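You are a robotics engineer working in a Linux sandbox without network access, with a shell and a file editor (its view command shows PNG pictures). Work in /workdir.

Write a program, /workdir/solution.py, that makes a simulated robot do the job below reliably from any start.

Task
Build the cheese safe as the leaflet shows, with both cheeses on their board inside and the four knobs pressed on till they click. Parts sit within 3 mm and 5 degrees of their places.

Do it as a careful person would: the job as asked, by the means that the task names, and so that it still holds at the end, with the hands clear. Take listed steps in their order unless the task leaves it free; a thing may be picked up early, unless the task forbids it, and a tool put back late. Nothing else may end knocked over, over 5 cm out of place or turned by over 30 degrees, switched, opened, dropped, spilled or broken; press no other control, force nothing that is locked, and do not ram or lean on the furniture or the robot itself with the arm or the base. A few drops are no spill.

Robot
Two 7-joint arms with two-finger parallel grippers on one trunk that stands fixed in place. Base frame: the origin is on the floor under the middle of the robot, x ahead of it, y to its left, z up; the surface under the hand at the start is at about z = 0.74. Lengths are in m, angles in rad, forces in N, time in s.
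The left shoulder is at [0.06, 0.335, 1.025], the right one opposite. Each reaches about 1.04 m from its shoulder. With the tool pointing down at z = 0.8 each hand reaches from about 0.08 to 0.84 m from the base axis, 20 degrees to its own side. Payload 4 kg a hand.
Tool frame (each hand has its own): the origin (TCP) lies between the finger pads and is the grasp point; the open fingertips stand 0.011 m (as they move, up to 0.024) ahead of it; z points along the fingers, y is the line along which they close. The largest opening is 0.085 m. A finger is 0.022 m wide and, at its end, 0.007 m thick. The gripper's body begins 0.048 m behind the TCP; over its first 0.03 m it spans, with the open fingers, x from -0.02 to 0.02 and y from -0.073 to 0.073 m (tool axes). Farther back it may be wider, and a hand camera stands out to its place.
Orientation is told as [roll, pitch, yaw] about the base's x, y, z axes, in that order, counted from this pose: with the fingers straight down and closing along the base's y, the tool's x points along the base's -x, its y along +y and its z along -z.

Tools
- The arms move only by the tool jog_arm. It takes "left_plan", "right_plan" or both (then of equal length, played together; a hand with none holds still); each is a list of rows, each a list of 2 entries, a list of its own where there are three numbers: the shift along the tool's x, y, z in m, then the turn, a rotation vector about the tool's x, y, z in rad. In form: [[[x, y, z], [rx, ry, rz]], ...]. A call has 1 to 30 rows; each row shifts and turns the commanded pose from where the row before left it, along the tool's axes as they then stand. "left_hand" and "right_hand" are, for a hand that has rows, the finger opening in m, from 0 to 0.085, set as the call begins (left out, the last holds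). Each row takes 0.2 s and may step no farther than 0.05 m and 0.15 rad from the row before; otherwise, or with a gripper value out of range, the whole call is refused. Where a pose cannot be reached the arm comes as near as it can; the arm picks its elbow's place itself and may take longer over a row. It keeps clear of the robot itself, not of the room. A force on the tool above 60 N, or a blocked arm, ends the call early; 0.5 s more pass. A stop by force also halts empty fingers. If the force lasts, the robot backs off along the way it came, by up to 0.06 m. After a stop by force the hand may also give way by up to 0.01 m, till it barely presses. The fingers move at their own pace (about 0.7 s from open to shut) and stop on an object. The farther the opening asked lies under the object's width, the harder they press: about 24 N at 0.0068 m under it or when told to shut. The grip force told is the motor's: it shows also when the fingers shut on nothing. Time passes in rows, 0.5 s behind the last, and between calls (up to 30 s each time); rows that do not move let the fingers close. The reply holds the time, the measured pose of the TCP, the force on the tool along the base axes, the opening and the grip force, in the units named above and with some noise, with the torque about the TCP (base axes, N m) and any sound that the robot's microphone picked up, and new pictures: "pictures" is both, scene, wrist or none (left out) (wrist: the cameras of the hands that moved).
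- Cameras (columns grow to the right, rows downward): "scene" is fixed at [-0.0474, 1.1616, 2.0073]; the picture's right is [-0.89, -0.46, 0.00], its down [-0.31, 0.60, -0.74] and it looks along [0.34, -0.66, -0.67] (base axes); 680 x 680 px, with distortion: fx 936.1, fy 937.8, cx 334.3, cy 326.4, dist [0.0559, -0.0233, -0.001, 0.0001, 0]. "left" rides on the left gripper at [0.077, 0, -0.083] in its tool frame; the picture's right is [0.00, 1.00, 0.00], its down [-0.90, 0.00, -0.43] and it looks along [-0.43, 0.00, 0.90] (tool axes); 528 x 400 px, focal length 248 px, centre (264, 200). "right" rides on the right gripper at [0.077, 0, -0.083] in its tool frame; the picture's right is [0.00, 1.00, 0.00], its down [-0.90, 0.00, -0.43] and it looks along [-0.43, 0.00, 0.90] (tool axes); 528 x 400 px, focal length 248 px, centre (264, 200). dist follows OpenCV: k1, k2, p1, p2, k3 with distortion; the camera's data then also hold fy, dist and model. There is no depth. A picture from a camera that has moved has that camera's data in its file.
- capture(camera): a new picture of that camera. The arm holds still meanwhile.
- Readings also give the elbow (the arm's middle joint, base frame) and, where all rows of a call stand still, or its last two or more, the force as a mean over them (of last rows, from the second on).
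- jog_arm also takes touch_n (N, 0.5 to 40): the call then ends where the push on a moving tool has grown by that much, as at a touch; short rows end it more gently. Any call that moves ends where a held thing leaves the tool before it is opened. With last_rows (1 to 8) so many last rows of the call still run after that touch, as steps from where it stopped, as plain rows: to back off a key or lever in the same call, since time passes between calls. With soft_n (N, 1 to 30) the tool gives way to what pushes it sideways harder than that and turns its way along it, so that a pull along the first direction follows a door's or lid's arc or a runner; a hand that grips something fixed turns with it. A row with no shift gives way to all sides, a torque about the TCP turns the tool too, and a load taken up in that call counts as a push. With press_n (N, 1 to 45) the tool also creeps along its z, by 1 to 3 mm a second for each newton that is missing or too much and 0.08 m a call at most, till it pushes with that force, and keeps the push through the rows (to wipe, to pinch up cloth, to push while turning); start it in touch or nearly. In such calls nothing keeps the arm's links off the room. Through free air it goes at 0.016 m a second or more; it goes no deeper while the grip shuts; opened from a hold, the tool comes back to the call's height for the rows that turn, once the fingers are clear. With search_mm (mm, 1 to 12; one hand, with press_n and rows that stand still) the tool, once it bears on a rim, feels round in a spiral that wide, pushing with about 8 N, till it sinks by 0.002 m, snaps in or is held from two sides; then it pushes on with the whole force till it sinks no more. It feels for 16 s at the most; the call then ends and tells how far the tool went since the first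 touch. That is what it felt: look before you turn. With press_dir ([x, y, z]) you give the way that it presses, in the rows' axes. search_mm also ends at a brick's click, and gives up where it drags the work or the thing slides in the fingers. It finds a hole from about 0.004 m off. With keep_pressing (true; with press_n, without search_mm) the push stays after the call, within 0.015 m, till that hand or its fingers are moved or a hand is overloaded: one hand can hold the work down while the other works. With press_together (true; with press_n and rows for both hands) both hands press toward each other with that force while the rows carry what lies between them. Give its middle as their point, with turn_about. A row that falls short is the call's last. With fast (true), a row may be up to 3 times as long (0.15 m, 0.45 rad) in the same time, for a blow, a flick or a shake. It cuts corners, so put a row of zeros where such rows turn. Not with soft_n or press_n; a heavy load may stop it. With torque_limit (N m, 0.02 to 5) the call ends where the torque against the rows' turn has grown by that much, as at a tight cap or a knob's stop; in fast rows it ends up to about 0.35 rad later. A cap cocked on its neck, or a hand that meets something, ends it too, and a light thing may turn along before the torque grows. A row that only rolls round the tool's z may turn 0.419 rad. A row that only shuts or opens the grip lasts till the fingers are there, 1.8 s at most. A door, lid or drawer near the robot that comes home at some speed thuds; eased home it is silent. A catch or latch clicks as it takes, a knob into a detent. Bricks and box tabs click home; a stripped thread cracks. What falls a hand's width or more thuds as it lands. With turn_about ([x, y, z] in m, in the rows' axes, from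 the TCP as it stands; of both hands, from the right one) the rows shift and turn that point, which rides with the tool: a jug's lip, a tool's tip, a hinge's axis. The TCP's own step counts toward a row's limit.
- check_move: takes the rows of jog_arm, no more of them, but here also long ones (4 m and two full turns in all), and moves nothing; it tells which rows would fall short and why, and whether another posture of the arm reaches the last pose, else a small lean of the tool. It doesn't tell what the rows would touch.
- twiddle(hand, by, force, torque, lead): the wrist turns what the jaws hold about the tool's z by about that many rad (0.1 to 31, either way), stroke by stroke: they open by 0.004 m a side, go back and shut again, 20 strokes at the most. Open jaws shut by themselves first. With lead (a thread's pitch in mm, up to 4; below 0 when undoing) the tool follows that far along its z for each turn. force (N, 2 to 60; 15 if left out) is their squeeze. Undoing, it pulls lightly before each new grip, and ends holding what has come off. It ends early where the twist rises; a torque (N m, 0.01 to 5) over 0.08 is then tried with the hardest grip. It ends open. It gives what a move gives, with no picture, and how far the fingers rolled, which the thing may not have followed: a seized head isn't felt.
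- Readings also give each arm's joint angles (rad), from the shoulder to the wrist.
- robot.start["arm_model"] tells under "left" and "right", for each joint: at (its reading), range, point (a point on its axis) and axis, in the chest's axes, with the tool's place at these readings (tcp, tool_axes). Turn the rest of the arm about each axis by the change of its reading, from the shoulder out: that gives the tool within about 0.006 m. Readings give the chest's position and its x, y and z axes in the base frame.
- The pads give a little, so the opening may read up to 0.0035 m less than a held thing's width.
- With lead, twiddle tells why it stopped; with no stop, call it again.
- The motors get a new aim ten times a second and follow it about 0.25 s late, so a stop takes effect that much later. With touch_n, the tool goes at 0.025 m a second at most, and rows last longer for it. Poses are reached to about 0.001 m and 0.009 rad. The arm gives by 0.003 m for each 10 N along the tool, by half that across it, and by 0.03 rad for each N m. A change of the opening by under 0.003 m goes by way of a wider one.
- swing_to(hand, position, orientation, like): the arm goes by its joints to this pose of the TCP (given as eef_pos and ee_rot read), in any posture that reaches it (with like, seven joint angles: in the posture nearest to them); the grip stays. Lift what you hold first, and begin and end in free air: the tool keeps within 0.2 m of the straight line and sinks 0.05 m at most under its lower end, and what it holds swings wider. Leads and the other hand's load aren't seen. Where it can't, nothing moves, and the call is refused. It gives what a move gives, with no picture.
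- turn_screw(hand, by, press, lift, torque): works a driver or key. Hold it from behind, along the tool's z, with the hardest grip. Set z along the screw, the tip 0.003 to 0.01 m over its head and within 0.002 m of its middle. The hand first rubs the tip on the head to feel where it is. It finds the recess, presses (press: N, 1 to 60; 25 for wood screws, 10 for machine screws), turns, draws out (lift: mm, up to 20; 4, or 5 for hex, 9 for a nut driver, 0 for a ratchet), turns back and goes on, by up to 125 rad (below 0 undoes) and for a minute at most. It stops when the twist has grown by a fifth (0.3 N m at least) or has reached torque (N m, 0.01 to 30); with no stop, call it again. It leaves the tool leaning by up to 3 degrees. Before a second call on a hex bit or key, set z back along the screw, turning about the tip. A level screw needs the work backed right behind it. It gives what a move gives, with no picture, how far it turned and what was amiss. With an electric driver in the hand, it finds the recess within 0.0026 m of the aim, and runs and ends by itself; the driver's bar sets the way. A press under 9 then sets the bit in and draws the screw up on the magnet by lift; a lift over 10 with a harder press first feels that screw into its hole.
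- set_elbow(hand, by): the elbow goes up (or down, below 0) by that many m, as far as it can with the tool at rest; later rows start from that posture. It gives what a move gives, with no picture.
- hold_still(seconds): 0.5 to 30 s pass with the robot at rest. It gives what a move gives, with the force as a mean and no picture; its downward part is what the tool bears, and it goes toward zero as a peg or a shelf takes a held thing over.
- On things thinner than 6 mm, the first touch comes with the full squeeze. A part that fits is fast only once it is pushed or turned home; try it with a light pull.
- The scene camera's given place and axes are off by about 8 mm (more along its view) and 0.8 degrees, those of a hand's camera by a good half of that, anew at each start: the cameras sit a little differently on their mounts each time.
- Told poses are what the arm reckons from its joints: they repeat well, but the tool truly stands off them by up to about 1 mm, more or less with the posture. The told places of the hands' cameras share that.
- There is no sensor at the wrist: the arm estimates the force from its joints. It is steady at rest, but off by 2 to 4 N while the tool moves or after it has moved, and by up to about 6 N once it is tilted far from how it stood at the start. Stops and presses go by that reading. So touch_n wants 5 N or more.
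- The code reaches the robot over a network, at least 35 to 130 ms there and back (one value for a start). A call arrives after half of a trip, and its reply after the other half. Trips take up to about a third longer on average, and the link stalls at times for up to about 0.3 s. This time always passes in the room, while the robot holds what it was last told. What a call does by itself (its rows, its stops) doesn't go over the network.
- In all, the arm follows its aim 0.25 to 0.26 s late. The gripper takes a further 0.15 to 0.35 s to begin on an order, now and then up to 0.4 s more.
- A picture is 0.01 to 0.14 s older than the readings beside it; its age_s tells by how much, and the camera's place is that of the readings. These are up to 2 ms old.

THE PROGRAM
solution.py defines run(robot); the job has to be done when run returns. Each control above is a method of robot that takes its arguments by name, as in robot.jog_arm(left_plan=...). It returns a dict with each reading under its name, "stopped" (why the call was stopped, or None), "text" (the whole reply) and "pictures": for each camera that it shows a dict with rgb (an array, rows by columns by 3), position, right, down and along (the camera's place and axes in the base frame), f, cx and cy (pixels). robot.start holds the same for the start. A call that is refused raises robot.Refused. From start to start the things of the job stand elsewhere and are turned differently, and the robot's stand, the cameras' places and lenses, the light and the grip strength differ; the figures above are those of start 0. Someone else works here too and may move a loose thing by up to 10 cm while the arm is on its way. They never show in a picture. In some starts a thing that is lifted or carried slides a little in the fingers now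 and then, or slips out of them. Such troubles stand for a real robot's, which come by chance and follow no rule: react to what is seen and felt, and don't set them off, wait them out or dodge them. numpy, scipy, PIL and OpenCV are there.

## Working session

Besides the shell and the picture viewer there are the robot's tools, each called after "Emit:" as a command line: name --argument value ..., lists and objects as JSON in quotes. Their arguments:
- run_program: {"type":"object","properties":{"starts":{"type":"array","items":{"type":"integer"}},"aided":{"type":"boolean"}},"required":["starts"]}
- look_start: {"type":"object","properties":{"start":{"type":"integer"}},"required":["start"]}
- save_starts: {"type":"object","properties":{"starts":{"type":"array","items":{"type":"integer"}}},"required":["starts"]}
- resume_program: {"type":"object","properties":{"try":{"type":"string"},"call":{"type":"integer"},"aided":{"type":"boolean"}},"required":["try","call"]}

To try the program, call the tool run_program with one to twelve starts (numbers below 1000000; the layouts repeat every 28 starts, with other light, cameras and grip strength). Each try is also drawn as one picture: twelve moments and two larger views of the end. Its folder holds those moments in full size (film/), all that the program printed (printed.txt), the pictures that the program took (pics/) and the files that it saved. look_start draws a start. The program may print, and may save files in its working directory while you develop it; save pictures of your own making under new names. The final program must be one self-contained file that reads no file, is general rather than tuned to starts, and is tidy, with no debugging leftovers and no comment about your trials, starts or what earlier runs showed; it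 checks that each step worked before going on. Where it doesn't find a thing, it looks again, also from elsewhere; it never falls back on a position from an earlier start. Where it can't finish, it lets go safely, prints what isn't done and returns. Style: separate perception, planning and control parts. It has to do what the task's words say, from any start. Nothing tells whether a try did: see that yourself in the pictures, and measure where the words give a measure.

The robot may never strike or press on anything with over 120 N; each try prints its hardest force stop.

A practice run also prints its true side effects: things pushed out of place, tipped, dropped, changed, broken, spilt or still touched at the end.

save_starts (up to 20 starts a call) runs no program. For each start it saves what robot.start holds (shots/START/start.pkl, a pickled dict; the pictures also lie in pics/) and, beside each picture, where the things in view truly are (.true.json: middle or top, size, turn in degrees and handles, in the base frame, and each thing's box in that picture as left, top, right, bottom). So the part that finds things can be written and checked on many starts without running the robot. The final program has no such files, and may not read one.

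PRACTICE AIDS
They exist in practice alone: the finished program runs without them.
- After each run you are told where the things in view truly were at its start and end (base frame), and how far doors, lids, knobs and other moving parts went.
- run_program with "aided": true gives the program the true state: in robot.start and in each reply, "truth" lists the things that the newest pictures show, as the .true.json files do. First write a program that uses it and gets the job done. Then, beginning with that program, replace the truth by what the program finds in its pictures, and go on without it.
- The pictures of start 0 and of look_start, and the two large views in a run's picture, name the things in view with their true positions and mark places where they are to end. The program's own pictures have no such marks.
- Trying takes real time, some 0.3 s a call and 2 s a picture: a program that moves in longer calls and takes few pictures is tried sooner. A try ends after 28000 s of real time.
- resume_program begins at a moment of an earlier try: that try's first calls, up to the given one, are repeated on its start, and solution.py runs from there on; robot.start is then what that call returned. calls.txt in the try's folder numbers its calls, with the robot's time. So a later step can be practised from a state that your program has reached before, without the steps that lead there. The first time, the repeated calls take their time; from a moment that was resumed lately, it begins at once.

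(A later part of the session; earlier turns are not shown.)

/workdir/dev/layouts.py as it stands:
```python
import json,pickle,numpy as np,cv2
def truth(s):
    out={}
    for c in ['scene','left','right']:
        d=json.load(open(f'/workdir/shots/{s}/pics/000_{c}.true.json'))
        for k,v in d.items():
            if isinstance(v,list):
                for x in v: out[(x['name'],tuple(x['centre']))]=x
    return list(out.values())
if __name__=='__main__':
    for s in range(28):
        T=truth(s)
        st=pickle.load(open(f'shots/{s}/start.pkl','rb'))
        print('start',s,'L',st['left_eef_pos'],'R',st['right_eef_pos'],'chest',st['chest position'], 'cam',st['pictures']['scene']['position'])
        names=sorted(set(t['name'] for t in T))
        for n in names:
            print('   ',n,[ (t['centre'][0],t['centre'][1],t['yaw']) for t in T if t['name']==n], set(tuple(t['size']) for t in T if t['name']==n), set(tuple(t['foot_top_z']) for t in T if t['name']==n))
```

```bash
cd /workdir; cat dev/trace.py; cat dev/ins.sh; cat dev/p1.py; cat dev/lib.py
```

```text
# ---- dev only: logging and replay ----
import pickle as _pickle, os as _os, time as _time, traceback as _traceback
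_NOTES = []; _FITS = []; _STATE = {'n': 0}
class _Trace:
    def __init__(s, robot, replay=None, upto=0):
        s._r = robot; s.Refused = robot.Refused; s.log = []; s.pre = []
        s.start = robot.start
        if replay:
            import sys; sys.path.insert(0, '/workdir/dev')
            from util import load_log
            old = load_log(replay); s.start = old[0][2]; s.pre = [e for e in old[1:] if e[3] <= upto]
        s.n = 0; s.log.append(('start', {}, s._slim(s.start), 0))
    def _slim(s, o):
        if not isinstance(o, dict): return o
        o = dict(o)
        if o.get('pictures'):
            o['pictures'] = {k: {**{a: b for a, b in p.items() if a != 'rgb'}, 'png': cv2.imencode('.png', p['rgb'])[1]} for k, p in o['pictures'].items()}
        return o
    def __getattr__(s, name):
        def call(**kw):
            s.n += 1; _STATE['n'] = s.n
            if s.pre:
                e = s.pre.pop(0); assert e[0] == name, (e[0], name, s.n); o = e[2]
                if isinstance(o, str): s.log.append((name, kw, o, s.n)); raise s.Refused(o)
            else:
                try: o = getattr(s._r, name)(**kw)
                except s.Refused as error:
                    s.log.append((name, kw, str(error), s.n)); _NOTES.append(f'{s.n} REFUSED {error}'); raise
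            s.log.append((name, kw, s._slim(o), s.n))
            side = kw.get('hand') or ('left' if 'left_plan' in kw else 'right')
            extra = {k: v for k, v in kw.items() if not k.endswith('_plan') and k not in ('hand', 'position', 'orientation', 'like', 'press_dir')}
            known = ('time', 'left_', 'right_', 'chest ', 'picture', 'left joints', 'right joints', 'stopped')
            text = [l for l in o['text'].split('\n') if l and not l.startswith(known)]
            _NOTES.append(f"{s.n} {name[:3]} {side[0]} t{o['time']:.0f} r{len(kw.get(side + '_plan', ()))} p{o[side + '_eef_pos']} F{o[side + '_force']} w{o[side + '_width']} g{o[side + '_finger_force']} q3 {o[side + '_joint angles'][2]:.2f} "
                          + ' '.join(f'{k[-5:]}={v:.4g}' if not isinstance(v, str) else v for k, v in extra.items()) + f" {(o['stopped'] or '').replace('the force on the tool changed by as much as was asked', 'TOUCH').split('; the commanded')[0]} {text or ''}")
            if o.get('truth'): _STATE['truth'] = o['truth']
            if o.get('truth') and o.get('pictures') and o[side + '_finger_force'] > 1 and _STATE.get('held'):
                T = pose(o[side + '_eef_pos'], Rotation.from_euler('xyz', o[side + '_ee_rot']).as_matrix() @ np.diag([-1., 1, -1]))
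                th = _STATE['held']; c = apply(T @ inverse(th.grip.tool), th.thing.shape.centre)
                tr = o['truth']; tr = tr['things'] if isinstance(tr, dict) else tr
                m = [t for t in tr if th.thing.name.split()[-1] in t['name'].split()[-1:]]
                if m:
                    t = min(m, key=lambda t: np.linalg.norm(t['centre'] - c))
                    _NOTES.append(f"     TRUE {(T[:3, :3].T @ (t['centre'] - c) * 1e3).round()} tilt {t['tilt']}")
            return o
        return call
_fit = fit
def fit(things, views, others, frame, slack):
    f = _fit(things, views, others, frame, slack)
    if _STATE['n'] >= 19 and not _STATE.get('quiet'):
        pack = lambda ts: [(t.name, t.pose.copy()) for t in ts]
        if slack is not SLID and slack is not SUNK:
            _FITS.append(dict(n=views[-1].n, ns=[v.n for v in views], things=pack(things), others=pack(others), frame=frame.copy(), slack=slack, change=f.change, support=f.support, mount=views[-1].camera.mount, told=views[-1].told))
            local = inverse(frame) @ f.change @ frame
            _NOTES.append(f"     fit {things[0].name}+{len(things) - 1} v{len(views)} {f.support:.2f}/{f.samples} d{(local[:3, 3] * 1e3).round(1)} r{(turn_vector(local[:3, :3]) * 1e3).round()}")
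    return f
def _wrap(cls, name):
    def deco(g):
        old = getattr(cls, name); setattr(cls, name, lambda s, *a, **k: g(old, s, *a, **k))
    return deco
@_wrap(View, '__init__')
def _(old, s, *a): old(s, *a); s.n = _STATE['n']
_print = print
def print(*a):
    _NOTES.append("MISHAP " + " ".join(map(str, a))); _print(_STATE["n"], *a)
def _grip(p): return f"{p.arm.side} pitch {np.arcsin(np.clip(p.grip.pads[2, 0], -1, 1)) / DEG:.0f} cost {p.cost:.2f}h{p.grip.pads[2, 3] * 1e3:.0f}"
@_wrap(Handler, 'bring')
def _(old, s, plan):
    _NOTES.append(f"PLAN {plan.thing.name} {_grip(plan)}")
    if plan.giver or plan.seat not in s.seats: _NOTES.append(f"VIA {plan.seat.carrier and plan.seat.carrier.name} {plan.seat.goal[:3, 3].round(3)} tilt {tilt_of(plan.seat.goal):.1f}" + (f" giver {_grip(plan.giver)} pinch {plan.giver.grip.outward} at {plan.meeting[:3, 3].round(2)}" if plan.giver else ""))
    return old(s, plan)
@_wrap(Handler, 'gripped')
def _(old, s, pick): _STATE['held'] = pick; return old(s, pick)
@_wrap(Handler, 'see_load')
def _(old, s):
    old(s); e = s.load.hold @ s.load.grip.pads; e = inverse(pads_in_tool(s.load.grip.width)) @ e
    _NOTES.append(f"     HOLD d{(e[:3, 3] / MM).round(1)} r{(turn_vector(e[:3, :3]) * 1e3).round()}")
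@_wrap(Handler, 'lower')
def _(old, s, seat):
    old(s, seat); s.carry(); _NOTES.append(f"INSERT {seat.name} off {((s.load.thing.centre - apply(seat.goal, s.load.thing.shape.centre)) / MM).round(1)}")
@_wrap(Bench, 'review')
def _(old, s, views, *a):
    _FITS.append(dict(n=-1, ns=[v.n for v in views], bench=[(t.name, t.pose.copy(), t.holder and s.things.index(t.holder), t.fallen, t.astray) for t in s.things], outline=s.outline, height=s.height, mounts=[v.camera.mount for v in views], balance=[v.camera.balance for v in views]))
    _STATE['quiet'] = True; r = old(s, views, *a); _STATE['quiet'] = False; return r
@_wrap(Bench, 'recover')
def _(old, s, part, views):
    r = old(s, part, views); _NOTES.append(f"FOUND {part.name} {r} {part.centre.round(3)} tilt {tilt_of(part.pose) / DEG:.0f} fallen {part.fallen} holder {part.holder and part.holder.name}"); return r
# fault injection: _FAULTS maps "name count" to "drop" or "slide"
_COUNT = Counter()
@_wrap(Handler, 'take')
def _(old, s, pick):
    _COUNT[pick.thing.name] += 1; _STATE['fault'] = _FAULTS.get(f"{pick.thing.name} {_COUNT[pick.thing.name]}"); return old(s, pick)
@_wrap(Arm, 'shut')
def _(old, s):
    if _STATE.get('fault') != 'slide': return old(s)
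    _STATE['fault'] = None; aim = s.aim; rng = np.random.default_rng(int(s.tool[0, 3] * 1e4))
    up, a = rng.uniform(6, 17) * MM, rng.uniform(-0.15, 0.15); _NOTES.append(f"FAULT slide {up / MM:.0f} {a:.2f}")
    s.follow(turned(shifted(aim, up * Z), a * aim[:3, 1], aim[:3, 3])); old(s); s.tool = aim
@_wrap(Worker, 'move')
def _(old, s, *path, **k):
    if not (s.load and _STATE.get('fault') == 'drop' and len(path) > 4): return old(s, *path, **k)
    _STATE['fault'] = None; rng = np.random.default_rng(int(s.arm.tool[0, 3] * 1e4)); cut = int(rng.uniform(0.05, 0.7) * len(path)); _NOTES.append(f"FAULT drop at {cut}/{len(path)}")
    s.arm.follow(*path[:cut + 1], pace=k.get('pace'), rest=0); s.arm.follow(*path[cut + 1:cut + 5], opening=s.load.grip.width + 0.02, pace=k.get('pace'), rest=1); s.arm.squeeze = 0; s.carry()
_run = run
def run(robot):
    t = _Trace(robot, *_RESUME); t0 = _time.time(); c0 = _time.process_time()
    try: _run(t)
    except Exception: print(_traceback.format_exc()[-900:])
    finally:
        _pickle.dump(t.log, open('log.pkl', 'wb')); _pickle.dump(_FITS, open('fits.pkl', 'wb'))
        open('notes.txt', 'w').write('\n'.join(_NOTES) + '\n')
        print('calls', t.n, 'real %.0f cpu %.0f' % (_time.time() - t0, _time.process_time() - c0))
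#!/bin/bash
# compact summary of insertions in runs
for d in "$@"; do echo "== $d"; python3 - "$d" <<'P'
import sys,re
out=[]
for l in open(f'/workdir/runs/{sys.argv[1]}/notes.txt'):
    l=l.rstrip()
    if l.startswith('PLAN'): w=l.split();out.append('\n'+w[1][:2]+' '+w[-5][0]+w[-3]+':')
    elif l.startswith('INSERT'):
        t=' '+re.sub(r'\s+',' ',l[l.index('['):])
        if out[-1]!=t: out.append(t)
    elif l.startswith('MISHAP'): out.append(' !'+l[7:70].replace('; looking again','').replace('; trying again','.'))
    elif l.startswith(('VIA','FOUND','FAULT')): out.append(' {'+re.sub(r'\s+',' ',l)+'}')
    else:
        m=re.search(r'F\[.*, (.*?)\] w',l)
        if 'ch_mm' in l: out.append(' S')
        if 'heard' in l: out.append(' <'+re.search(r"heard: ([^']*)",l).group(1)+'>'+l.split()[0])
print(''.join(out).replace('\n',' | '))
P
done
# offline: plan the whole job on the true layouts
from lib import *
import sys,os
NAMES={'cheese safe base':'base','corner post':'post','short gauze panel':'short panel','long gauze panel':'long panel','cheese board':'board','small goat cheese':'cheese','cheese safe roof':'roof','wooden knob':'knob'}
def bench_of(s):
    B=Bench();B.outline=np.array([[.35,-.9],[1.15,-.9],[1.15,.7],[.35,.7]],np.float32)
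    for t in truth(s):
        n=NAMES[t['name']];B.things.append(Thing(n,SHAPES[n],upright(*t['centre'][:2],t['foot_top_z'][0],t['yaw']*DEG)))
    P=B.named('post');c=np.mean([p.centre for p in P],0);d=max((p.centre-c for p in P),key=np.linalg.norm)
    r=Thing('post rack',POST_RACK,upright(*c[:2],.74,np.arctan2(d[1],d[0])));B.things.append(r)
    for p in P:p.holder=r
    P=B.named('short panel','long panel');c=np.mean([p.centre for p in P],0);d=B.named('long panel')[0].centre-B.named('short panel')[0].centre
    r=Thing('panel rack',PANEL_RACK,upright(*c[:2],.74,np.arctan2(d[1],d[0])-np.pi/2));B.things.append(r)
    for p in P:p.holder=r
    for r in RUNS:
        if int(r.split('start')[1])%28==s:
            T,B.outline=pickle.load(open(f'/tmp/bench_{r}.pkl','rb'))
            B.things=[t for t in B.things if t.name!='knob']+[Thing(n,{'knob':KNOB,'leaflet':LEAFLET}[n],p) for n,p in T if n in('knob','leaflet')]
    return B
class A:
    def __init__(s,st,side):
        s.side=side;s.outward=1 if side=='left' else -1;s.linkage=Linkage(st['arm_model'][side],pose(st['chest position'],np.array(st['chest axes']).T))
def pitch(g): return np.degrees(np.arcsin(g.pads[2,0]))
def walk(s,visit):
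    st=pickle.load(open(f'/workdir/shots/{s}/start.pkl','rb'));arms=[A(st,'left'),A(st,'right')];B=bench_of(s);P=Planner(B);base=B.named('base')[0];out=[];t0=time.time()
    seats=leaflet_seats(base)
    for seat in seats:
            G=HANDLING[seat.name].grips
            if seat is seats[1]:
                sh=P.base_shift(arms,base,seats[1:]);B.move(base,pose(sh));out.append(str((sh[:2]*1e3).round()) if sh.any() else '')
            free=[t for t in B.named(seat.name) if t not in B.family(base)]
            if not free: continue
            T=P.transfer(arms,free,seat,G)
            if T is None:
                w=P.way_clearing(arms,free,seat,B.named('panel rack','post rack'))
                if w: B.move(w[0],pose(w[1]));out.append(f'[{w[0].name} {(w[1]*1e3).round()}]');T=P.transfer(arms,free,seat,G)
            if T is None: out.append(seat.name[:2]+':NONE');th=free[0]
            else: th=T.thing;out.append(visit(P,arms,T))
            th.pose=seat.goal;th.holder=base;seat.part=th
    print(s,' '.join(o for o in out if o),f'{time.time()-t0:.0f}s',flush=True)
def visit(P,arms,T):
    th,seat=T.thing,T.seat;L=T.arm.linkage;a=L.eased(shifted(th.pose@T.grip.tool,P.DRAW*Z));b=shifted(seat.spun(T.spin)@T.grip.tool,seat.hover*Z)
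    r=P.route(L,L.posture(a),a,b,T.grip.width,Load(th,inverse(T.grip.tool),T.grip,th.pose));w=''
    if r and 'panel' in th.name:
        T.arm.tool=r[0][-1];T.arm.angles=L.posture(b)
        with th.supposed(b@inverse(T.grip.tool)):
            t=P.watchpost([x for x in arms if x is not T.arm][0],T.arm,th.centre-0.02*Z)
        w='!W' if t is None else f'w{abs(t[:3,2]@b[:3,1])*10:.0f}'
    return f'{seat.name[0]}{T.arm.side[0]}{pitch(T.grip):.0f}'+('s' if T.grip.pads[2,3]>HANDLING[seat.name].heights[0]*MM+1e-4 else '')+(f'({T.cost:.1f})' if T.cost>.8 else '')+('' if r else '!R')+w
if __name__=='__main__':
  for s in map(int,sys.argv[1:]): walk(s,visit)
import glob,time
from util import *
from layouts import truth
exec(compile(''.join(open(f).read() for f in sorted(glob.glob('/workdir/dev/src/*.py'))),'/tmp/src.py','exec'))
open('/tmp/src.py','w').write(''.join(open(f).read() for f in sorted(glob.glob('/workdir/dev/src/*.py'))))
RUNS=['010_start35','010_start47','010_start52']+[f'011_start{n}' for n in (29,33,39,43,45,48,51,54)]
def tool_of(o,side): return pose(o[side+'_eef_pos'],Rotation.from_euler('xyz',o[side+'_ee_rot']).as_matrix()@np.diag([-1.,1,-1]))
def views_of(S,cams=None):
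    cams=cams or {'left':Camera(),'right':Camera()}
    return [View(s['pic'],cams[s['side']],tool_of(s['out'],s['side']),s['out'][s['side']+'_width']) for s in S],cams
def draw(view,things,others=(),scale=2,crop=None,gamma=0.7):
    im=cv2.resize((255*(view.rgb/255)**gamma).astype(np.uint8),None,fx=scale,fy=scale,interpolation=cv2.INTER_CUBIC)
    e=Edges(view,things,others,3)
    if len(e.points):
        _,tr=e.nearest(np.zeros(len(e.points)),0.8);uv=view.project(e.points)
        for u,t in zip(uv,tr): cv2.circle(im,tuple(np.round(((u+.5)*scale-.5)*16).astype(int).tolist()),12,(0,255,255) if t>.4 else (255,0,255),-1,cv2.LINE_AA,4)
        if crop:
            c=np.clip(((uv.min(0)+uv.max(0))/2).astype(int),crop,view.size-crop);im=im[(c[1]-crop)*scale:(c[1]+crop)*scale,(c[0]-crop)*scale:(c[0]+crop)*scale]
    return im
SHAPES={'base':BASE,'post':POST,'short panel':PANELS[100],'long panel':PANELS[148],'board':BOARD,'cheese':CHEESE,'roof':ROOF,'knob':KNOB,'post rack':POST_RACK,'panel rack':PANEL_RACK,'leaflet':LEAFLET}
_C={}
def run_data(run):
    if run not in _C: _C[run]=({s['n']:s for s in pics(run)},pickle.load(open(rundir(run)+'/fits.pkl','rb')))
    return _C[run]
def unpack(L): return [Thing(n,SHAPES[n],p.copy()) for n,p in L]
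def view_at(run,n):
    P,F=run_data(run);s=P[n];cam=Camera();cam.balance=np.ones(3,np.float32)
    c=[f for f in F if f['n'] in P and P[f['n']]['side']==s['side']]
    if c: cam.mount=min(c,key=lambda f:abs(f['n']-n))['mount']
    return View(s['pic'],cam,tool_of(s['out'],s['side']),s['out'][s['side']+'_width'])
def fits_at(run,n): return [f for f in run_data(run)[1] if f['n']==n]
def overlay(run,n,scale=2,at=None,half=(132,100),dots=True,gamma=.7,only=None):
    v=view_at(run,n);im=cv2.resize((255*(v.rgb/255)**gamma).astype(np.uint8),None,fx=scale,fy=scale,interpolation=cv2.INTER_CUBIC)
    for i,f in enumerate(fits_at(run,n) if dots else []):
        if only is not None and i not in only: continue
        e=Edges(v,[t.moved(f['change']) for t in unpack(f['things'])],unpack(f['others']),3)
        if not len(e.points): continue
        _,tr=e.nearest(np.zeros(len(e.points)),0.8)
        for u,t in zip(v.project(e.points),tr): cv2.circle(im,tuple(np.round(((u+.5)*scale-.5)*16).astype(int).tolist()),14,(0,255,255) if t>.4 else (255,0,255),-1,cv2.LINE_AA,4)
    if at is not None:
        c=np.clip(np.array(at,int),half,v.size-half);im=im[(c[1]-half[1])*scale:(c[1]+half[1])*scale,(c[0]-half[0])*scale:(c[0]+half[0])*scale]
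    return im
```

```bash
cd /workdir; cat dev/util.py; ls runs | tail -20; dev/ins.sh 024_start57 024_start75 024_start64 024_start71; grep -n "REFUSED" runs/024_*/notes.txt | cut -c1-300
```

```text
import pickle,numpy as np,cv2
def shots(run):
    L=pickle.load(open(f'/workdir/runs/{run}/log.pkl','rb'));out=[]
    for e in L:
        for k,p in (e['out'].get('pictures') or {}).items():
            out.append(dict(tag=e['tag'],side=k,pic=p,out=e['out']))
    return out
def show(ims,name='a',cols=2,scale=1,gamma=0.8,labels=None):
    o=[]
    for i,im in enumerate(ims):
        im=(255*(im/255.)**gamma).astype(np.uint8)
        im=cv2.resize(np.ascontiguousarray(im[...,::-1]),None,fx=scale,fy=scale,interpolation=cv2.INTER_CUBIC)
        cv2.putText(im,str(labels[i] if labels is not None else i),(4,18),0,0.6,(0,0,255),2);o.append(im)
    H=max(x.shape[0] for x in o);W=max(x.shape[1] for x in o)
    o=[cv2.copyMakeBorder(x,0,H-x.shape[0],0,W-x.shape[1],0) for x in o]
    while len(o)%cols:o.append(o[0]*0)
    cv2.imwrite(f'/workdir/dev/{name}.png',np.vstack([np.hstack(o[i:i+cols]) for i in range(0,len(o),cols)]))
import glob
def rundir(run):
    return glob.glob(f'/workdir/runs/{int(run):03d}_*')[0] if str(run).isdigit() else f'/workdir/runs/{run}'
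def load_log(run):
    L=pickle.load(open(rundir(run)+'/log.pkl','rb'))
    for e in L:
        if isinstance(e[2],dict):
            for p in (e[2].get('pictures') or {}).values():
                if 'png' in p: p['rgb']=cv2.imdecode(p.pop('png'),1)
    return L
def pics(run):
    return [dict(n=e[3],side=k,pic=p,out=e[2]) for e in load_log(run)[1:] if isinstance(e[2],dict) for k,p in (e[2].get('pictures') or {}).items()]
017_start71
017_start74
017_start75
017_start80
018_start57
018_start71
018_start74
018_start75
018_start80
019_start71
019_start75
020_start39
020_start74
021_start39
022_start39
023_start39
024_start57
024_start64
024_start71
024_start75
== 024_start57
 | bo r0: [-0.1 -0.3 0.7] | ch r0: [0.1 0. 0.6] | ch r5: [0.5 0.1 0.4] | po r0: [ 0.6 -0.1 1. ] | po r0: [0.7 0.1 0.2] | po r-5: [ 0.1 -0.1 -0.2] | po l0: [-0.3 0.5 -0.2] | sh r0: [0.3 1.4 0.3] | sh r0: !the left arm refused a move: it found no way there; nothing mov !the left arm refused a move: it found no way there; nothing mov !the left arm refused a move: it found no way there; nothing mov [0.1 0.2 0.6] !the short panel can't be put in {FOUND short panel True [ 0.694 -0.398 0.792] tilt 0 fallen False holder panel rack} | sh r0: !the panel rack isn't where it was | sh r0: !the left arm refused a move: it found no way there; nothing mov !the left arm refused a move: it found no way there; nothing mov !the left arm refused a move: it found no way there; nothing mov [0. 0.7 1.1] !the short panel can't be put in {FOUND short panel True [ 0.659 -0.415 0.791] tilt 0 fallen False holder panel rack} | sh r0: [0.2 0.8 0. ] | sh r0: !the left arm refused a move: it found no way there; nothing mov !the left arm refused a move: it found no way there; nothing mov !the left arm refused a move: it found no way there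; nothing mov [-0.5 0.1 0.4] !the short panel can't be put in {FOUND short panel True [ 0.653 -0.411 0.792] tilt 0 fallen False holder panel rack} | sh r0: [ 0.1 1.4 -0.7] !the short panel needs a closer look {FOUND post True [ 0.648 -0.314 0.751] tilt 90 fallen True holder None} {FOUND post True [ 0.637 -0.068 0.75 ] tilt 90 fallen True holder None} {FOUND short panel True [ 0.76 -0.163 0.758] tilt 68 fallen True holder None} | po l-40: {VIA base [ 0.714 -0.232 0.752] tilt 0.0 giver right pitch -90 cost 0.03h42 pinch 0 at [0.58 0.09 0.82]} [ 0.1 -0.8 0.1] | po r0: {VIA base [ 0.695 -0.12 0.752] tilt 0.0 giver left pitch -90 cost 0.20h42 pinch 0 at [0.62 0.16 0.81]} [ 0.3 -0.1 0.1] | sh r0: [0.3 1.2 0. ] !no short panel can be brought to its place !no short panel can be brought to its place !no short panel can be brought to its place !no short panel can be brought to its place !no short panel can be brought to its place !giving up on a short panel !not in place: short panel, long panel, long panel, roof, knob, 
== 024_start75
 | bo r0: [0.1 0.4 0.4] | ch r0: [0.2 0.2 0.7] | ch r25: [ 0.1 -0.3 0. ] | po r0: [ 0. -0.7 0.8] | po r0: [ 0.2 0.4 -0. ] | po r0: [-0.2 -0.4 -0.6] | po r0: [-0.4 0.3 -0. ] | sh r0: [-0.2 -0.3 0.9] | sh r0: [-0.7 0.7 0.8] | lo r0: [ 0.6 1.5 -0.8] | lo r-5: !the left arm refused a move: it found no way there; nothing mov !the left arm refused a move: it found no way there; nothing mov !the left arm refused a move: it found no way there; nothing mov [ 0.8 0.3 -4.4] !the long panel can't be put in {FOUND long panel True [ 0.747 -0.37 0.792] tilt 0 fallen False holder panel rack} | lo r0: !the panel rack isn't where it was | lo r0: [ 0.1 -0.2 -0.2] !the right arm refused a move: it found no way there; nothing mo !the right arm refused a move: it found no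 way there; nothing mo !the right arm refused a move: it found no way there; nothing mo !the right arm refused a move: it found no way there; nothing mo !the right arm refused a move: it found no way there; nothing mo !not in place: roof, knob, knob, knob, knob
== 024_start64
 | bo r0: [0.9 0.3 0.3] | ch r0: [0.1 0.2 0.4] | ch r5: [-0.5 0.2 0.4] | po r5: [0.3 0.2 1. ] | po r0: [ 0.4 -0.3 1.2] | po r0: [-0.1 1. 0.9] | po r0: [-0.4 0.4 1.7] | sh r0: [ 0.4 -0.4 0.2] | sh r0: [-0.3 0.2 0.4] | lo r-15: [ 0.6 1.4 -0.2] | lo r0: [0.4 0.2 0.2] | ro r10: [0.1 0.4 1.9] | kn r15: <snap>242 [0.7 0.1 3.9] !the knob needs a closer look {FOUND knob True [ 0.73 -0.077 0.884] tilt 0 fallen False holder base} | kn l35: !the left arm was stopped on its way. <snap>270 [ 0.1 -1.1 0.7] | kn l5: <snap>285 [ 0.3 -0.4 0.8] | kn l30: <snap>298 [1. 0.3 1.9] !the knob needs a closer look {FOUND knob True [ 0.617 -0.237 0.884] tilt 0 fallen False holder base} !no short panel can be brought to its place !no short panel can be brought to its place !no short panel can be brought to its place !no short panel can be brought to its place !no short panel can be brought to its place !no short panel can be brought to its place !no short panel can be brought to its place !no short panel can be brought to its place !no short panel can be brought to its place !no short panel can be brought to its place !no short panel can be brought to its place !no short panel can be brought to its place !no short panel can be brought to its place !no short panel can be brought to its place !giving up on a short panel !not in place: short panel, short panel
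== 024_start71
 | bo r5: [ 0.1 -0.1 0.8] | ch r0: [0.8 0.1 0.6] | ch r0: [0.4 0.2 0.3] | po r0: [-0. -0. -0.] | po r0: [ 0.2 0. -0.2] | po r5: [-0.1 0.3 -0.3] | po l0: [-0.2 0.3 1.7] | sh r0: [0. 0.2 0.4] | sh r0: [ 0.7 -0.1 -0.1] | lo r0: [-0.6 0.4 0.5] | lo r0: !the long panel has been moved | lo r0: [-0.4 0.5 0.5] | ro l0: [ 0.7 -0.5 1.6] | kn l5: <snap>246 [-0.3 -0.7 1.7] | kn l15: <snap>259 [ 0. -0.5 2.2] | kn l0: <snap>271 [ 1. -1. 1.6] | kn l20: <snap>285 [ 0.4 -1.2 1.8] !the cheese safe is built
runs/024_start57/notes.txt:419:163 REFUSED it found no way there; nothing moved
runs/024_start57/notes.txt:424:166 REFUSED it found no way there; nothing moved
runs/024_start57/notes.txt:429:169 REFUSED it found no way there; nothing moved
runs/024_start57/notes.txt:512:212 REFUSED it found no way there; nothing moved
runs/024_start57/notes.txt:517:215 REFUSED it found no way there; nothing moved
runs/024_start57/notes.txt:522:218 REFUSED it found no way there; nothing moved
runs/024_start57/notes.txt:661:276 REFUSED it found no way there; nothing moved
runs/024_start57/notes.txt:666:279 REFUSED it found no way there; nothing moved
runs/024_start57/notes.txt:671:282 REFUSED it found no way there; nothing moved
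runs/024_start75/notes.txt:542:199 REFUSED it found no way there; nothing moved
runs/024_start75/notes.txt:547:202 REFUSED it found no way there; nothing moved
runs/024_start75/notes.txt:552:205 REFUSED it found no way there; nothing moved
runs/024_start75/notes.txt:684:262 REFUSED it found no way there; nothing moved
runs/024_start75/notes.txt:686:263 REFUSED it found no way there; nothing moved
runs/024_start75/notes.txt:688:264 REFUSED it found no way there; nothing moved
runs/024_start75/notes.txt:690:265 REFUSED it found no way there; nothing moved
runs/024_start75/notes.txt:692:266 REFUSED it found no way there; nothing moved
runs/024_start75/notes.txt:694:267 REFUSED it found no way there; nothing moved
```

```bash
cd /workdir; sed -n '680,800p' runs/024_start57/notes.txt | cut -c1-220
```

```text
     fit panel rack+2 v1 0.58/246 d[-0.1  0.  -1. ] r[-0.  0.  1.]
     fit short panel+0 v2 0.59/226 d[ 0.5 -0.1 -0.6] r[ 2.  6. -0.]
     HOLD d[ 0.7 -0.1 -1.4] r[ 2.  2. -0.]
287 jog r t762 r3 p[0.6584, -0.4155, 0.8579] F[1.1, -0.6, 1.1] w0.0057 g23.4 q3 -0.02 uch_n=8 wrist  
     TRUE [ 1. -0. -1.] tilt 0
     fit panel rack+2 v1 0.58/256 d[0.1 0.3 0.2] r[ 1. -2.  0.]
     fit panel rack+2 v1 0.58/257 d[0.1 0.3 0.2] r[ 1. -2. -0.]
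288 jog l t763 r1 p[0.6119, -0.242, 0.9402] F[-1.4, 1.0, 2.9] w0.0359 g0.0 q3 -0.03 wrist  
     fit panel rack+2 v1 0.55/273 d[-0.   0.2 -1.2] r[-0.  0.  1.]
     fit short panel+0 v2 0.64/225 d[0.2 0.1 0.3] r[1. 1. 0.]
     HOLD d[ 0.9 -0.  -1.2] r[ 3.  4. -0.]
289 jog r t765 r3 p[0.6585, -0.4156, 0.8461] F[0.5, 0.0, 1.6] w0.0057 g23.2 q3 -0.02 uch_n=8 wrist  
     TRUE [ 1. -0. -2.] tilt 0
     fit panel rack+2 v1 0.58/226 d[1.2 0.3 0.4] r[ 2. -2. -0.]
     fit panel rack+2 v1 0.52/217 d[-0.3  1.1  0.4] r[  0.  -4. -25.]
290 jog l t766 r1 p[0.6119, -0.242, 0.9402] F[-2.2, 1.4, 3.0] w0.0359 g0.0 q3 -0.03 wrist  
     fit panel rack+2 v1 0.55/279 d[ 1.   0.7 -1.4] r[-0.  0.  1.]
     fit short panel+0 v2 0.64/228 d[-0.7  0.   0.1] r[-0. -3.  1.]
     HOLD d[ 0.3  0.  -1.1] r[2. 1. 1.]
291 jog r t767 r2 p[0.6583, -0.416, 0.8465] F[0.5, 0.4, 1.0] w0.0057 g23.0 q3 -0.01   
292 jog r t769 r3 p[0.6582, -0.4165, 0.8286] F[1.0, 0.5, 2.0] w0.0057 g23.0 q3 -0.01 uch_n=7 stopped in row 2 (right hand): TOUCH 
293 jog r t770 r1 p[0.6583, -0.4164, 0.8286] F[0.7, 0.2, 2.1] w0.0057 g23.0 q3 -0.01 wrist  
     TRUE [ 1. -0. -1.] tilt 0
294 jog l t770 r1 p[0.6119, -0.242, 0.9402] F[-1.0, -0.3, 2.4] w0.0359 g0.0 q3 -0.03 wrist  
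     fit panel rack+2 v1 0.45/292 d[0.8 1.1 0.8] r[0. 0. 1.]
     fit short panel+0 v2 0.62/176 d[-0.2 -0.3  0.2] r[ 4. -3. -1.]
     HOLD d[ 0.  -0.3 -0.9] r[ 6. -2. -0.]
INSERT short panel off [-0.5  0.1  0.4]
295 jog r t773 r5 p[0.6583, -0.4163, 0.8286] F[1.3, 0.1, 1.6] w0.0219 g0.0 q3 -0.01 _hand=0.022  
296 jog r t774 r5 p[0.6584, -0.4164, 0.8934] F[0.8, -0.3, 0.5] w0.0219 g0.0 q3 -0.01 wrist  
MISHAP the short panel can't be put in; looking again
297 jog l t775 r3 p[0.6121, -0.2418, 0.9888] F[-0.3, 2.1, 1.3] w0.0365 g0.1 q3 0.03   
298 swi l t780 r0 p[0.3598, 0.5602, 1.0799] F[-0.9, 0.8, 3.0] w0.0365 g0.0 q3 0.02   
299 jog r t783 r4 p[0.7083, -0.416, 0.9384] F[1.1, 1.2, 1.4] w0.0848 g0.1 q3 0.04 _hand=0.085  
300 jog r t784 r2 p[0.7082, -0.4162, 0.9388] F[1.5, 1.0, 1.2] w0.0848 g0.1 q3 0.04 uch_n=12 wrist  
301 jog r t788 r18 p[0.6375, -0.3709, 0.9393] F[2.2, -1.6, 1.1] w0.0848 g0.1 q3 -0.46 _hand=0.085  
302 jog r t789 r2 p[0.6377, -0.3709, 0.9388] F[2.3, -1.6, 1.5] w0.0848 g0.0 q3 -0.46 uch_n=12 wrist  
303 jog r t790 r3 p[0.6377, -0.3704, 0.9891] F[0.6, 0.0, 0.5] w0.0848 g0.1 q3 -0.47   
304 swi r t801 r0 p[0.6368, -0.462, 0.9888] F[1.2, 0.9, 0.2] w0.0848 g0.2 q3 0.04   
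305 jog r t802 r1 p[0.6368, -0.462, 0.9888] F[1.1, 0.8, 0.4] w0.0848 g0.0 q3 0.04 _hand=0.085  
306 jog r t805 r3 p[0.6366, -0.462, 0.9387] F[0.9, -0.1, 0.9] w0.0848 g0.0 q3 0.04 uch_n=12 wrist  
FOUND short panel True [ 0.653 -0.411  0.792] tilt 0 fallen False holder panel rack
307 jog r t810 r3 p[0.6372, -0.4622, 0.9895] F[1.5, 0.1, 0.0] w0.0848 g0.1 q3 0.06   
308 swi r t816 r0 p[0.3599, -0.5593, 1.0798] F[2.3, -0.5, 0.9] w0.0848 g0.1 q3 -0.01   
309 swi l t819 r0 p[0.6199, 0.2096, 1.12] F[0.3, 0.2, 0.8] w0.0359 g0.0 q3 -0.01   
310 jog l t820 r1 p[0.6198, 0.2101, 1.1202] F[1.3, 0.7, 0.2] w0.0359 g0.1 q3 -0.01 wrist  
311 swi l t825 r0 p[0.6599, 0.17, 1.0401] F[-0.1, 0.8, 0.3] w0.0365 g0.1 q3 -0.00   
312 jog l t826 r1 p[0.6599, 0.17, 1.0399] F[-0.6, 0.8, 1.6] w0.0365 g0.0 q3 -0.00 wrist  
313 swi l t837 r0 p[0.6201, 0.1104, 1.0197] F[0.2, -0.7, 2.2] w0.0365 g0.2 q3 -0.00   
314 jog l t838 r1 p[0.6201, 0.1104, 1.0197] F[0.4, -0.6, 2.1] w0.0365 g0.1 q3 -0.00 wrist  
315 swi l t849 r0 p[0.5606, 0.0301, 1.0199] F[-1.2, -0.2, 1.2] w0.0365 g0.0 q3 -0.02   
316 jog l t850 r1 p[0.5606, 0.0301, 1.0199] F[-1.5, -0.5, 1.4] w0.0365 g0.0 q3 -0.02 wrist  
317 swi l t856 r0 p[0.3596, 0.5599, 1.0798] F[-0.4, -0.1, -0.3] w0.0359 g0.1 q3 0.01   
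318 swi r t858 r0 p[0.6204, -0.3598, 1.1203] F[0.1, -1.5, -0.4] w0.0848 g0.1 q3 -0.01   
319 jog r t859 r1 p[0.6199, -0.3603, 1.1202] F[0.6, -1.0, -0.4] w0.0848 g0.1 q3 -0.01 wrist  
320 swi r t864 r0 p[0.66, -0.3199, 1.0403] F[1.1, 1.4, 1.4] w0.0848 g0.0 q3 -0.04   
321 jog r t865 r1 p[0.6598, -0.3202, 1.0398] F[1.6, 1.1, 1.2] w0.0848 g0.1 q3 -0.04 wrist  
322 swi r t876 r0 p[0.6198, -0.2602, 1.0201] F[1.3, -0.1, 0.4] w0.0848 g0.1 q3 0.04   
323 jog r t876 r1 p[0.6199, -0.2602, 1.0201] F[1.1, -0.3, 0.3] w0.0848 g0.1 q3 0.04 wrist  
324 swi r t889 r0 p[0.5597, -0.1796, 1.0201] F[2.2, -0.8, 0.3] w0.0848 g0.2 q3 0.01   
325 jog r t889 r1 p[0.5597, -0.1797, 1.02] F[2.3, -0.7, 0.5] w0.0848 g0.1 q3 0.01 wrist  
PLAN short panel right pitch 0 cost 0.07h68
326 jog r t898 r9 p[0.7, -0.1773, 1.0194] F[-0.1, 0.2, 1.3] w0.0219 g0.0 q3 0.16 _hand=0.022  
327 jog r t903 r4 p[0.7005, -0.1775, 0.9051] F[0.7, 1.2, 1.3] w0.0219 g0.0 q3 0.17 uch_n=12 wrist  
     fit base+8 v1 0.73/888 d[-0.3 -0.3  0.9] r[0. 1. 2.]
     fit base+8 v1 0.73/888 d[-0.3 -0.4  0.9] r[-0.  2.  2.]
     fit short panel+0 v1 0.83/53 d[-0.  -0.4 -0. ] r[2. 0. 6.]
     fit short panel+0 v1 0.82/86 d[-0.   0.5 -1.6] r[13.  9.  5.]
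328 jog r t905 r1 p[0.7027, -0.1768, 0.8871] F[0.8, 1.3, 1.9] w0.0219 g0.1 q3 0.16   
329 jog r t907 r2 p[0.7043, -0.1764, 0.851] F[1.4, 0.5, 1.8] w0.0219 g0.1 q3 0.15 uch_n=10 wrist  
     fit base+8 v1 0.67/566 d[ 0.4 -0.1  1. ] r[ 1.  0. -1.]
     fit base+8 v1 0.68/562 d[ 0.3 -0.1  1. ] r[ 1.  0. -1.]
     fit short panel+0 v1 0.61/53 d[ 0.   0.4 -0.1] r[ -2.   1. -16.]
     fit short panel+0 v1 0.64/84 d[ 0.3  2.4 -0.6] r[24. 33. -8.]
330 jog r t909 r6 p[0.704, -0.1764, 0.8514] F[0.5, 0.6, 1.3] w0.0059 g22.9 q3 0.15 _hand=0  
331 jog r t911 r6 p[0.703, -0.1774, 0.8757] F[-0.8, -0.7, 0.3] w0.0057 g22.6 q3 0.15   
332 jog r t914 r10 p[0.7043, -0.1761, 1.0018] F[1.3, 0.5, 0.1] w0.0057 g22.7 q3 0.14 wrist  
     TRUE [-0.  0.  1.] tilt 1
333 swi l t920 r0 p[0.5485, -0.0864, 1.0281] F[1.8, -0.5, 0.6] w0.0359 g0.0 q3 -0.08   
     fit base+7 v1 0.66/805 d[-0.5  0.2  0.2] r[1. 0. 0.]
     fit base+7 v1 0.66/805 d[-0.5  0.2  0.2] r[1. 0. 0.]
     fit post+0 v1 0.80/98 d[ 0.1 -3.4 -0. ] r[17.  0. -3.]
     fit post+0 v1 0.08/102 d[0.1 0.5 0. ] r[-3.  1. -1.]
334 jog l t922 r1 p[0.5488, -0.0863, 1.0282] F[2.1, -0.5, 0.8] w0.0359 g0.0 q3 -0.08 wrist  
     fit base+7 v1 0.45/730 d[ 1.1  0.5 -1.2] r[-0.  0. -1.]
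     fit short panel+0 v2 0.58/245 d[ 0.7 -0.2  0.4] r[ 7.  1. -1.]
     HOLD d[ 0.2 -0.2  0.5] r[ 7.  0. -1.]
335 jog r t924 r3 p[0.7067, -0.1758, 0.9694] F[1.9, 0.2, 1.1] w0.0057 g22.3 q3 0.12 uch_n=8 wrist  
     TRUE [-0. -0.  1.] tilt 0
     fit base+7 v1 0.65/855 d[-0.1 -0.3  0.4] r[ 1. -0.  1.]
     fit base+7 v1 0.65/855 d[-0.1 -0.3  0.4] r[ 1. -0.  1.]
     fit post+0 v1 0.22/69 d[-0. -1.  0.] r[  8.   0. -25.]
     fit post+0 v1 0.10/100 d[-0.3  1.5  0.1] r[-10.  -3.  23.]
336 jog l t926 r1 p[0.5487, -0.0863, 1.0282] F[1.1, 0.8, 0.8] w0.0359 g0.0 q3 -0.08 wrist  
     fit base+7 v1 0.47/729 d[ 1.2  0.7 -1.5] r[-0.  0. -1.]
     fit short panel+0 v2 0.60/246 d[-0.4  0.   0.2] r[-1. -1. -0.]
     HOLD d[-0.2 -0.2  0.7] r[ 5. -1. -1.]
337 jog r t928 r3 p[0.707, -0.1759, 0.9435] F[0.9, 0.2, 0.7] w0.0057 g22.8 q3 0.12 uch_n=8 wrist  
     TRUE [-0. -0.  1.] tilt 1
     fit base+7 v1 0.65/793 d[0.2 0.2 0.4] r[1. 0. 0.]
     fit base+7 v1 0.66/794 d[0.2 0.2 0.4] r[1. 0. 0.]
     fit post+0 v1 0.18/58 d[ 0.  -1.2  0. ] r[  6.   0. -39.]
     fit post+0 v1 0.11/102 d[-0.2 -0.6 -0.1] r[ 5.  0. -5.]
338 jog l t929 r1 p[0.5488, -0.0863, 1.0282] F[0.7, 0.9, 0.6] w0.0359 g0.0 q3 -0.08 wrist  
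     fit base+7 v1 0.49/696 d[ 1.   0.7 -1.2] r[-0.  0. -1.]
     fit short panel+0 v2 0.63/233 d[-0.   0.1  0.6] r[-2.  1.  0.]
     HOLD d[-0.2 -0.   1.2] r[ 3. -0. -1.]
339 jog r t931 r2 p[0.7068, -0.1762, 0.9314] F[1.6, 0.9, 0.8] w0.0057 g22.8 q3 0.12 uch_n=7 wrist  
     TRUE [ 0. -0.  1.] tilt 1
340 jog l t932 r1 p[0.5488, -0.0863, 1.0282] F[0.9, -0.4, 1.3] w0.0359 g0.0 q3 -0.08 wrist  
     fit base+7 v1 0.50/685 d[ 1.   0.7 -1.2] r[-0.  0. -1.]
     fit short panel+0 v2 0.59/219 d[-0.   0.2  0.2] r[-3.  1. -1.]
     HOLD d[-0.2  0.2  1.4] r[ 1.  1. -1.]
341 jog r t937 r4 p[0.7075, -0.175, 0.8515] F[0.9, -0.3, 1.5] w0.0057 g23.0 q3 0.15 uch_n=7 stopped in row 3 (right hand): TOUCH 
342 jog r t938 r1 p[0.7076, -0.175, 0.8515] F[0.9, 0.0, 1.3] w0.0057 g23.3 q3 0.15 wrist  
     TRUE [-1. -0.  1.] tilt 0
343 jog l t938 r1 p[0.5488, -0.0863, 1.0282] F[-0.5, 0.2, 0.1] w0.0359 g0.1 q3 -0.08 wrist  
     fit base+7 v1 0.52/686 d[ 1.1  0.4 -1.6] r[-0.  0. -2.]
     fit short panel+0 v2 0.50/109 d[ 0.8 -0.3  0.6] r[5. 1. 1.]
     HOLD d[ 0.5 -0.2  2. ] r[6. 2. 0.]
INSERT short panel off [ 0.1  1.4 -0.7]
```

```bash
cd /workdir; sed -n '660,700p' runs/024_start75/notes.txt | cut -c1-220; grep -n "above 60\|force on\|blocked" runs/024_start75/notes.txt | cut -c1-260
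```

```text
     fit base+10 v1 0.66/625 d[ 0.1  0.3 -0.8] r[ 0. -0.  0.]
     fit long panel+0 v2 0.73/236 d[ 0.1  0.3 -0. ] r[ 1. -3.  0.]
     HOLD d[ 1.2  0.3 -0.8] r[-9. -2. -1.]
253 jog r t717 r2 p[0.5072, -0.1727, 0.9311] F[0.0, -0.9, -1.0] w0.0055 g41.3 q3 -0.80 uch_n=7 wrist  ['stops so far: 1, the hardest at 61 N']
     TRUE [1. 0. 0.] tilt 1
254 jog l t718 r1 p[0.3326, -0.2182, 1.0288] F[0.5, 1.6, 0.6] w0.0853 g0.0 q3 -0.00 wrist  ['stops so far: 1, the hardest at 61 N']
     fit base+10 v1 0.67/665 d[ 0.3  0.4 -0.5] r[-0. -0.  1.]
     fit long panel+0 v2 0.70/225 d[-0.1 -0.2  0.4] r[1. 1. 1.]
     HOLD d[ 1.1  0.1 -0.4] r[-7. -2. -0.]
255 jog r t723 r4 p[0.5071, -0.1729, 0.8513] F[-1.2, 0.4, 0.2] w0.0055 g41.3 q3 -0.72 uch_n=7 stopped in row 3 (right hand): TOUCH ['stops so far: 1, the hardest at 61 N']
256 jog r t724 r1 p[0.5072, -0.1729, 0.8513] F[-1.5, 0.1, 0.0] w0.0055 g41.7 q3 -0.72 wrist  ['stops so far: 1, the hardest at 61 N']
     TRUE [1. 0. 0.] tilt 1
257 jog l t725 r1 p[0.3325, -0.2182, 1.0288] F[0.4, 0.0, 2.1] w0.0853 g0.0 q3 -0.00 wrist  ['stops so far: 1, the hardest at 61 N']
     fit base+10 v1 0.56/898 d[ 0.4  0.3 -0.4] r[ 0. -0.  1.]
     fit long panel+0 v2 0.68/146 d[-0.1 -0.2  0.6] r[ 5. -4.  0.]
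     HOLD d[ 1.  -0.1  0.2] r[-3. -6. -0.]
INSERT long panel off [ 0.1 -0.2 -0.2]
258 jog r t727 r5 p[0.5072, -0.1729, 0.8513] F[-1.0, 0.2, 0.5] w0.022 g0.0 q3 -0.72 _hand=0.022  ['stops so far: 1, the hardest at 61 N']
259 jog r t729 r5 p[0.507, -0.1729, 0.9153] F[-0.6, 0.5, 0.0] w0.022 g0.1 q3 -0.77 wrist  ['stops so far: 1, the hardest at 61 N']
260 jog l t730 r1 p[0.3325, -0.2182, 1.0288] F[-0.2, 0.6, 0.1] w0.0853 g0.1 q3 -0.00 wrist  ['stops so far: 1, the hardest at 61 N']
     fit base+11 v1 0.64/1026 d[ 0.1  0.4 -0.3] r[ 0. -0.  1.]
     fit long panel+0 v2 0.79/177 d[-0.2 -0.3 -0.3] r[-2. -1. -8.]
     fit long panel+0 v2 0.80/171 d[-0.2 -1.2 -0.4] r[-12.  -2.  -8.]
261 jog r t731 r4 p[0.5069, -0.1727, 0.9904] F[-0.7, -0.5, -0.3] w0.022 g0.1 q3 -0.81   ['stops so far: 1, the hardest at 61 N']
262 REFUSED it found no way there; nothing moved
MISHAP the right arm refused a move: it found no way there; nothing moved; looking again
263 REFUSED it found no way there; nothing moved
MISHAP the right arm refused a move: it found no way there; nothing moved; looking again
264 REFUSED it found no way there; nothing moved
MISHAP the right arm refused a move: it found no way there; nothing moved; looking again
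265 REFUSED it found no way there; nothing moved
MISHAP the right arm refused a move: it found no way there; nothing moved; looking again
266 REFUSED it found no way there; nothing moved
MISHAP the right arm refused a move: it found no way there; nothing moved
267 REFUSED it found no way there; nothing moved
268 swi l t739 r0 p[0.3595, 0.5605, 1.0803] F[0.3, 1.9, 0.2] w0.0853 g0.0 q3 0.02   ['stops so far: 1, the hardest at 61 N']
MISHAP not in place: roof, knob, knob, knob, knob
600:228 jog r t644 r30 p[0.7272, -0.348, 0.8433] F[-1.0, 0.0, 3.0] w0.0861 g2.5 q3 -0.20 _hand=0.085 stopped in row 9 (right hand): the force on the tool passed its limit at 61 N (the readings are from after the stop) ['stops so far: 1, the hardest at 61 N']
```

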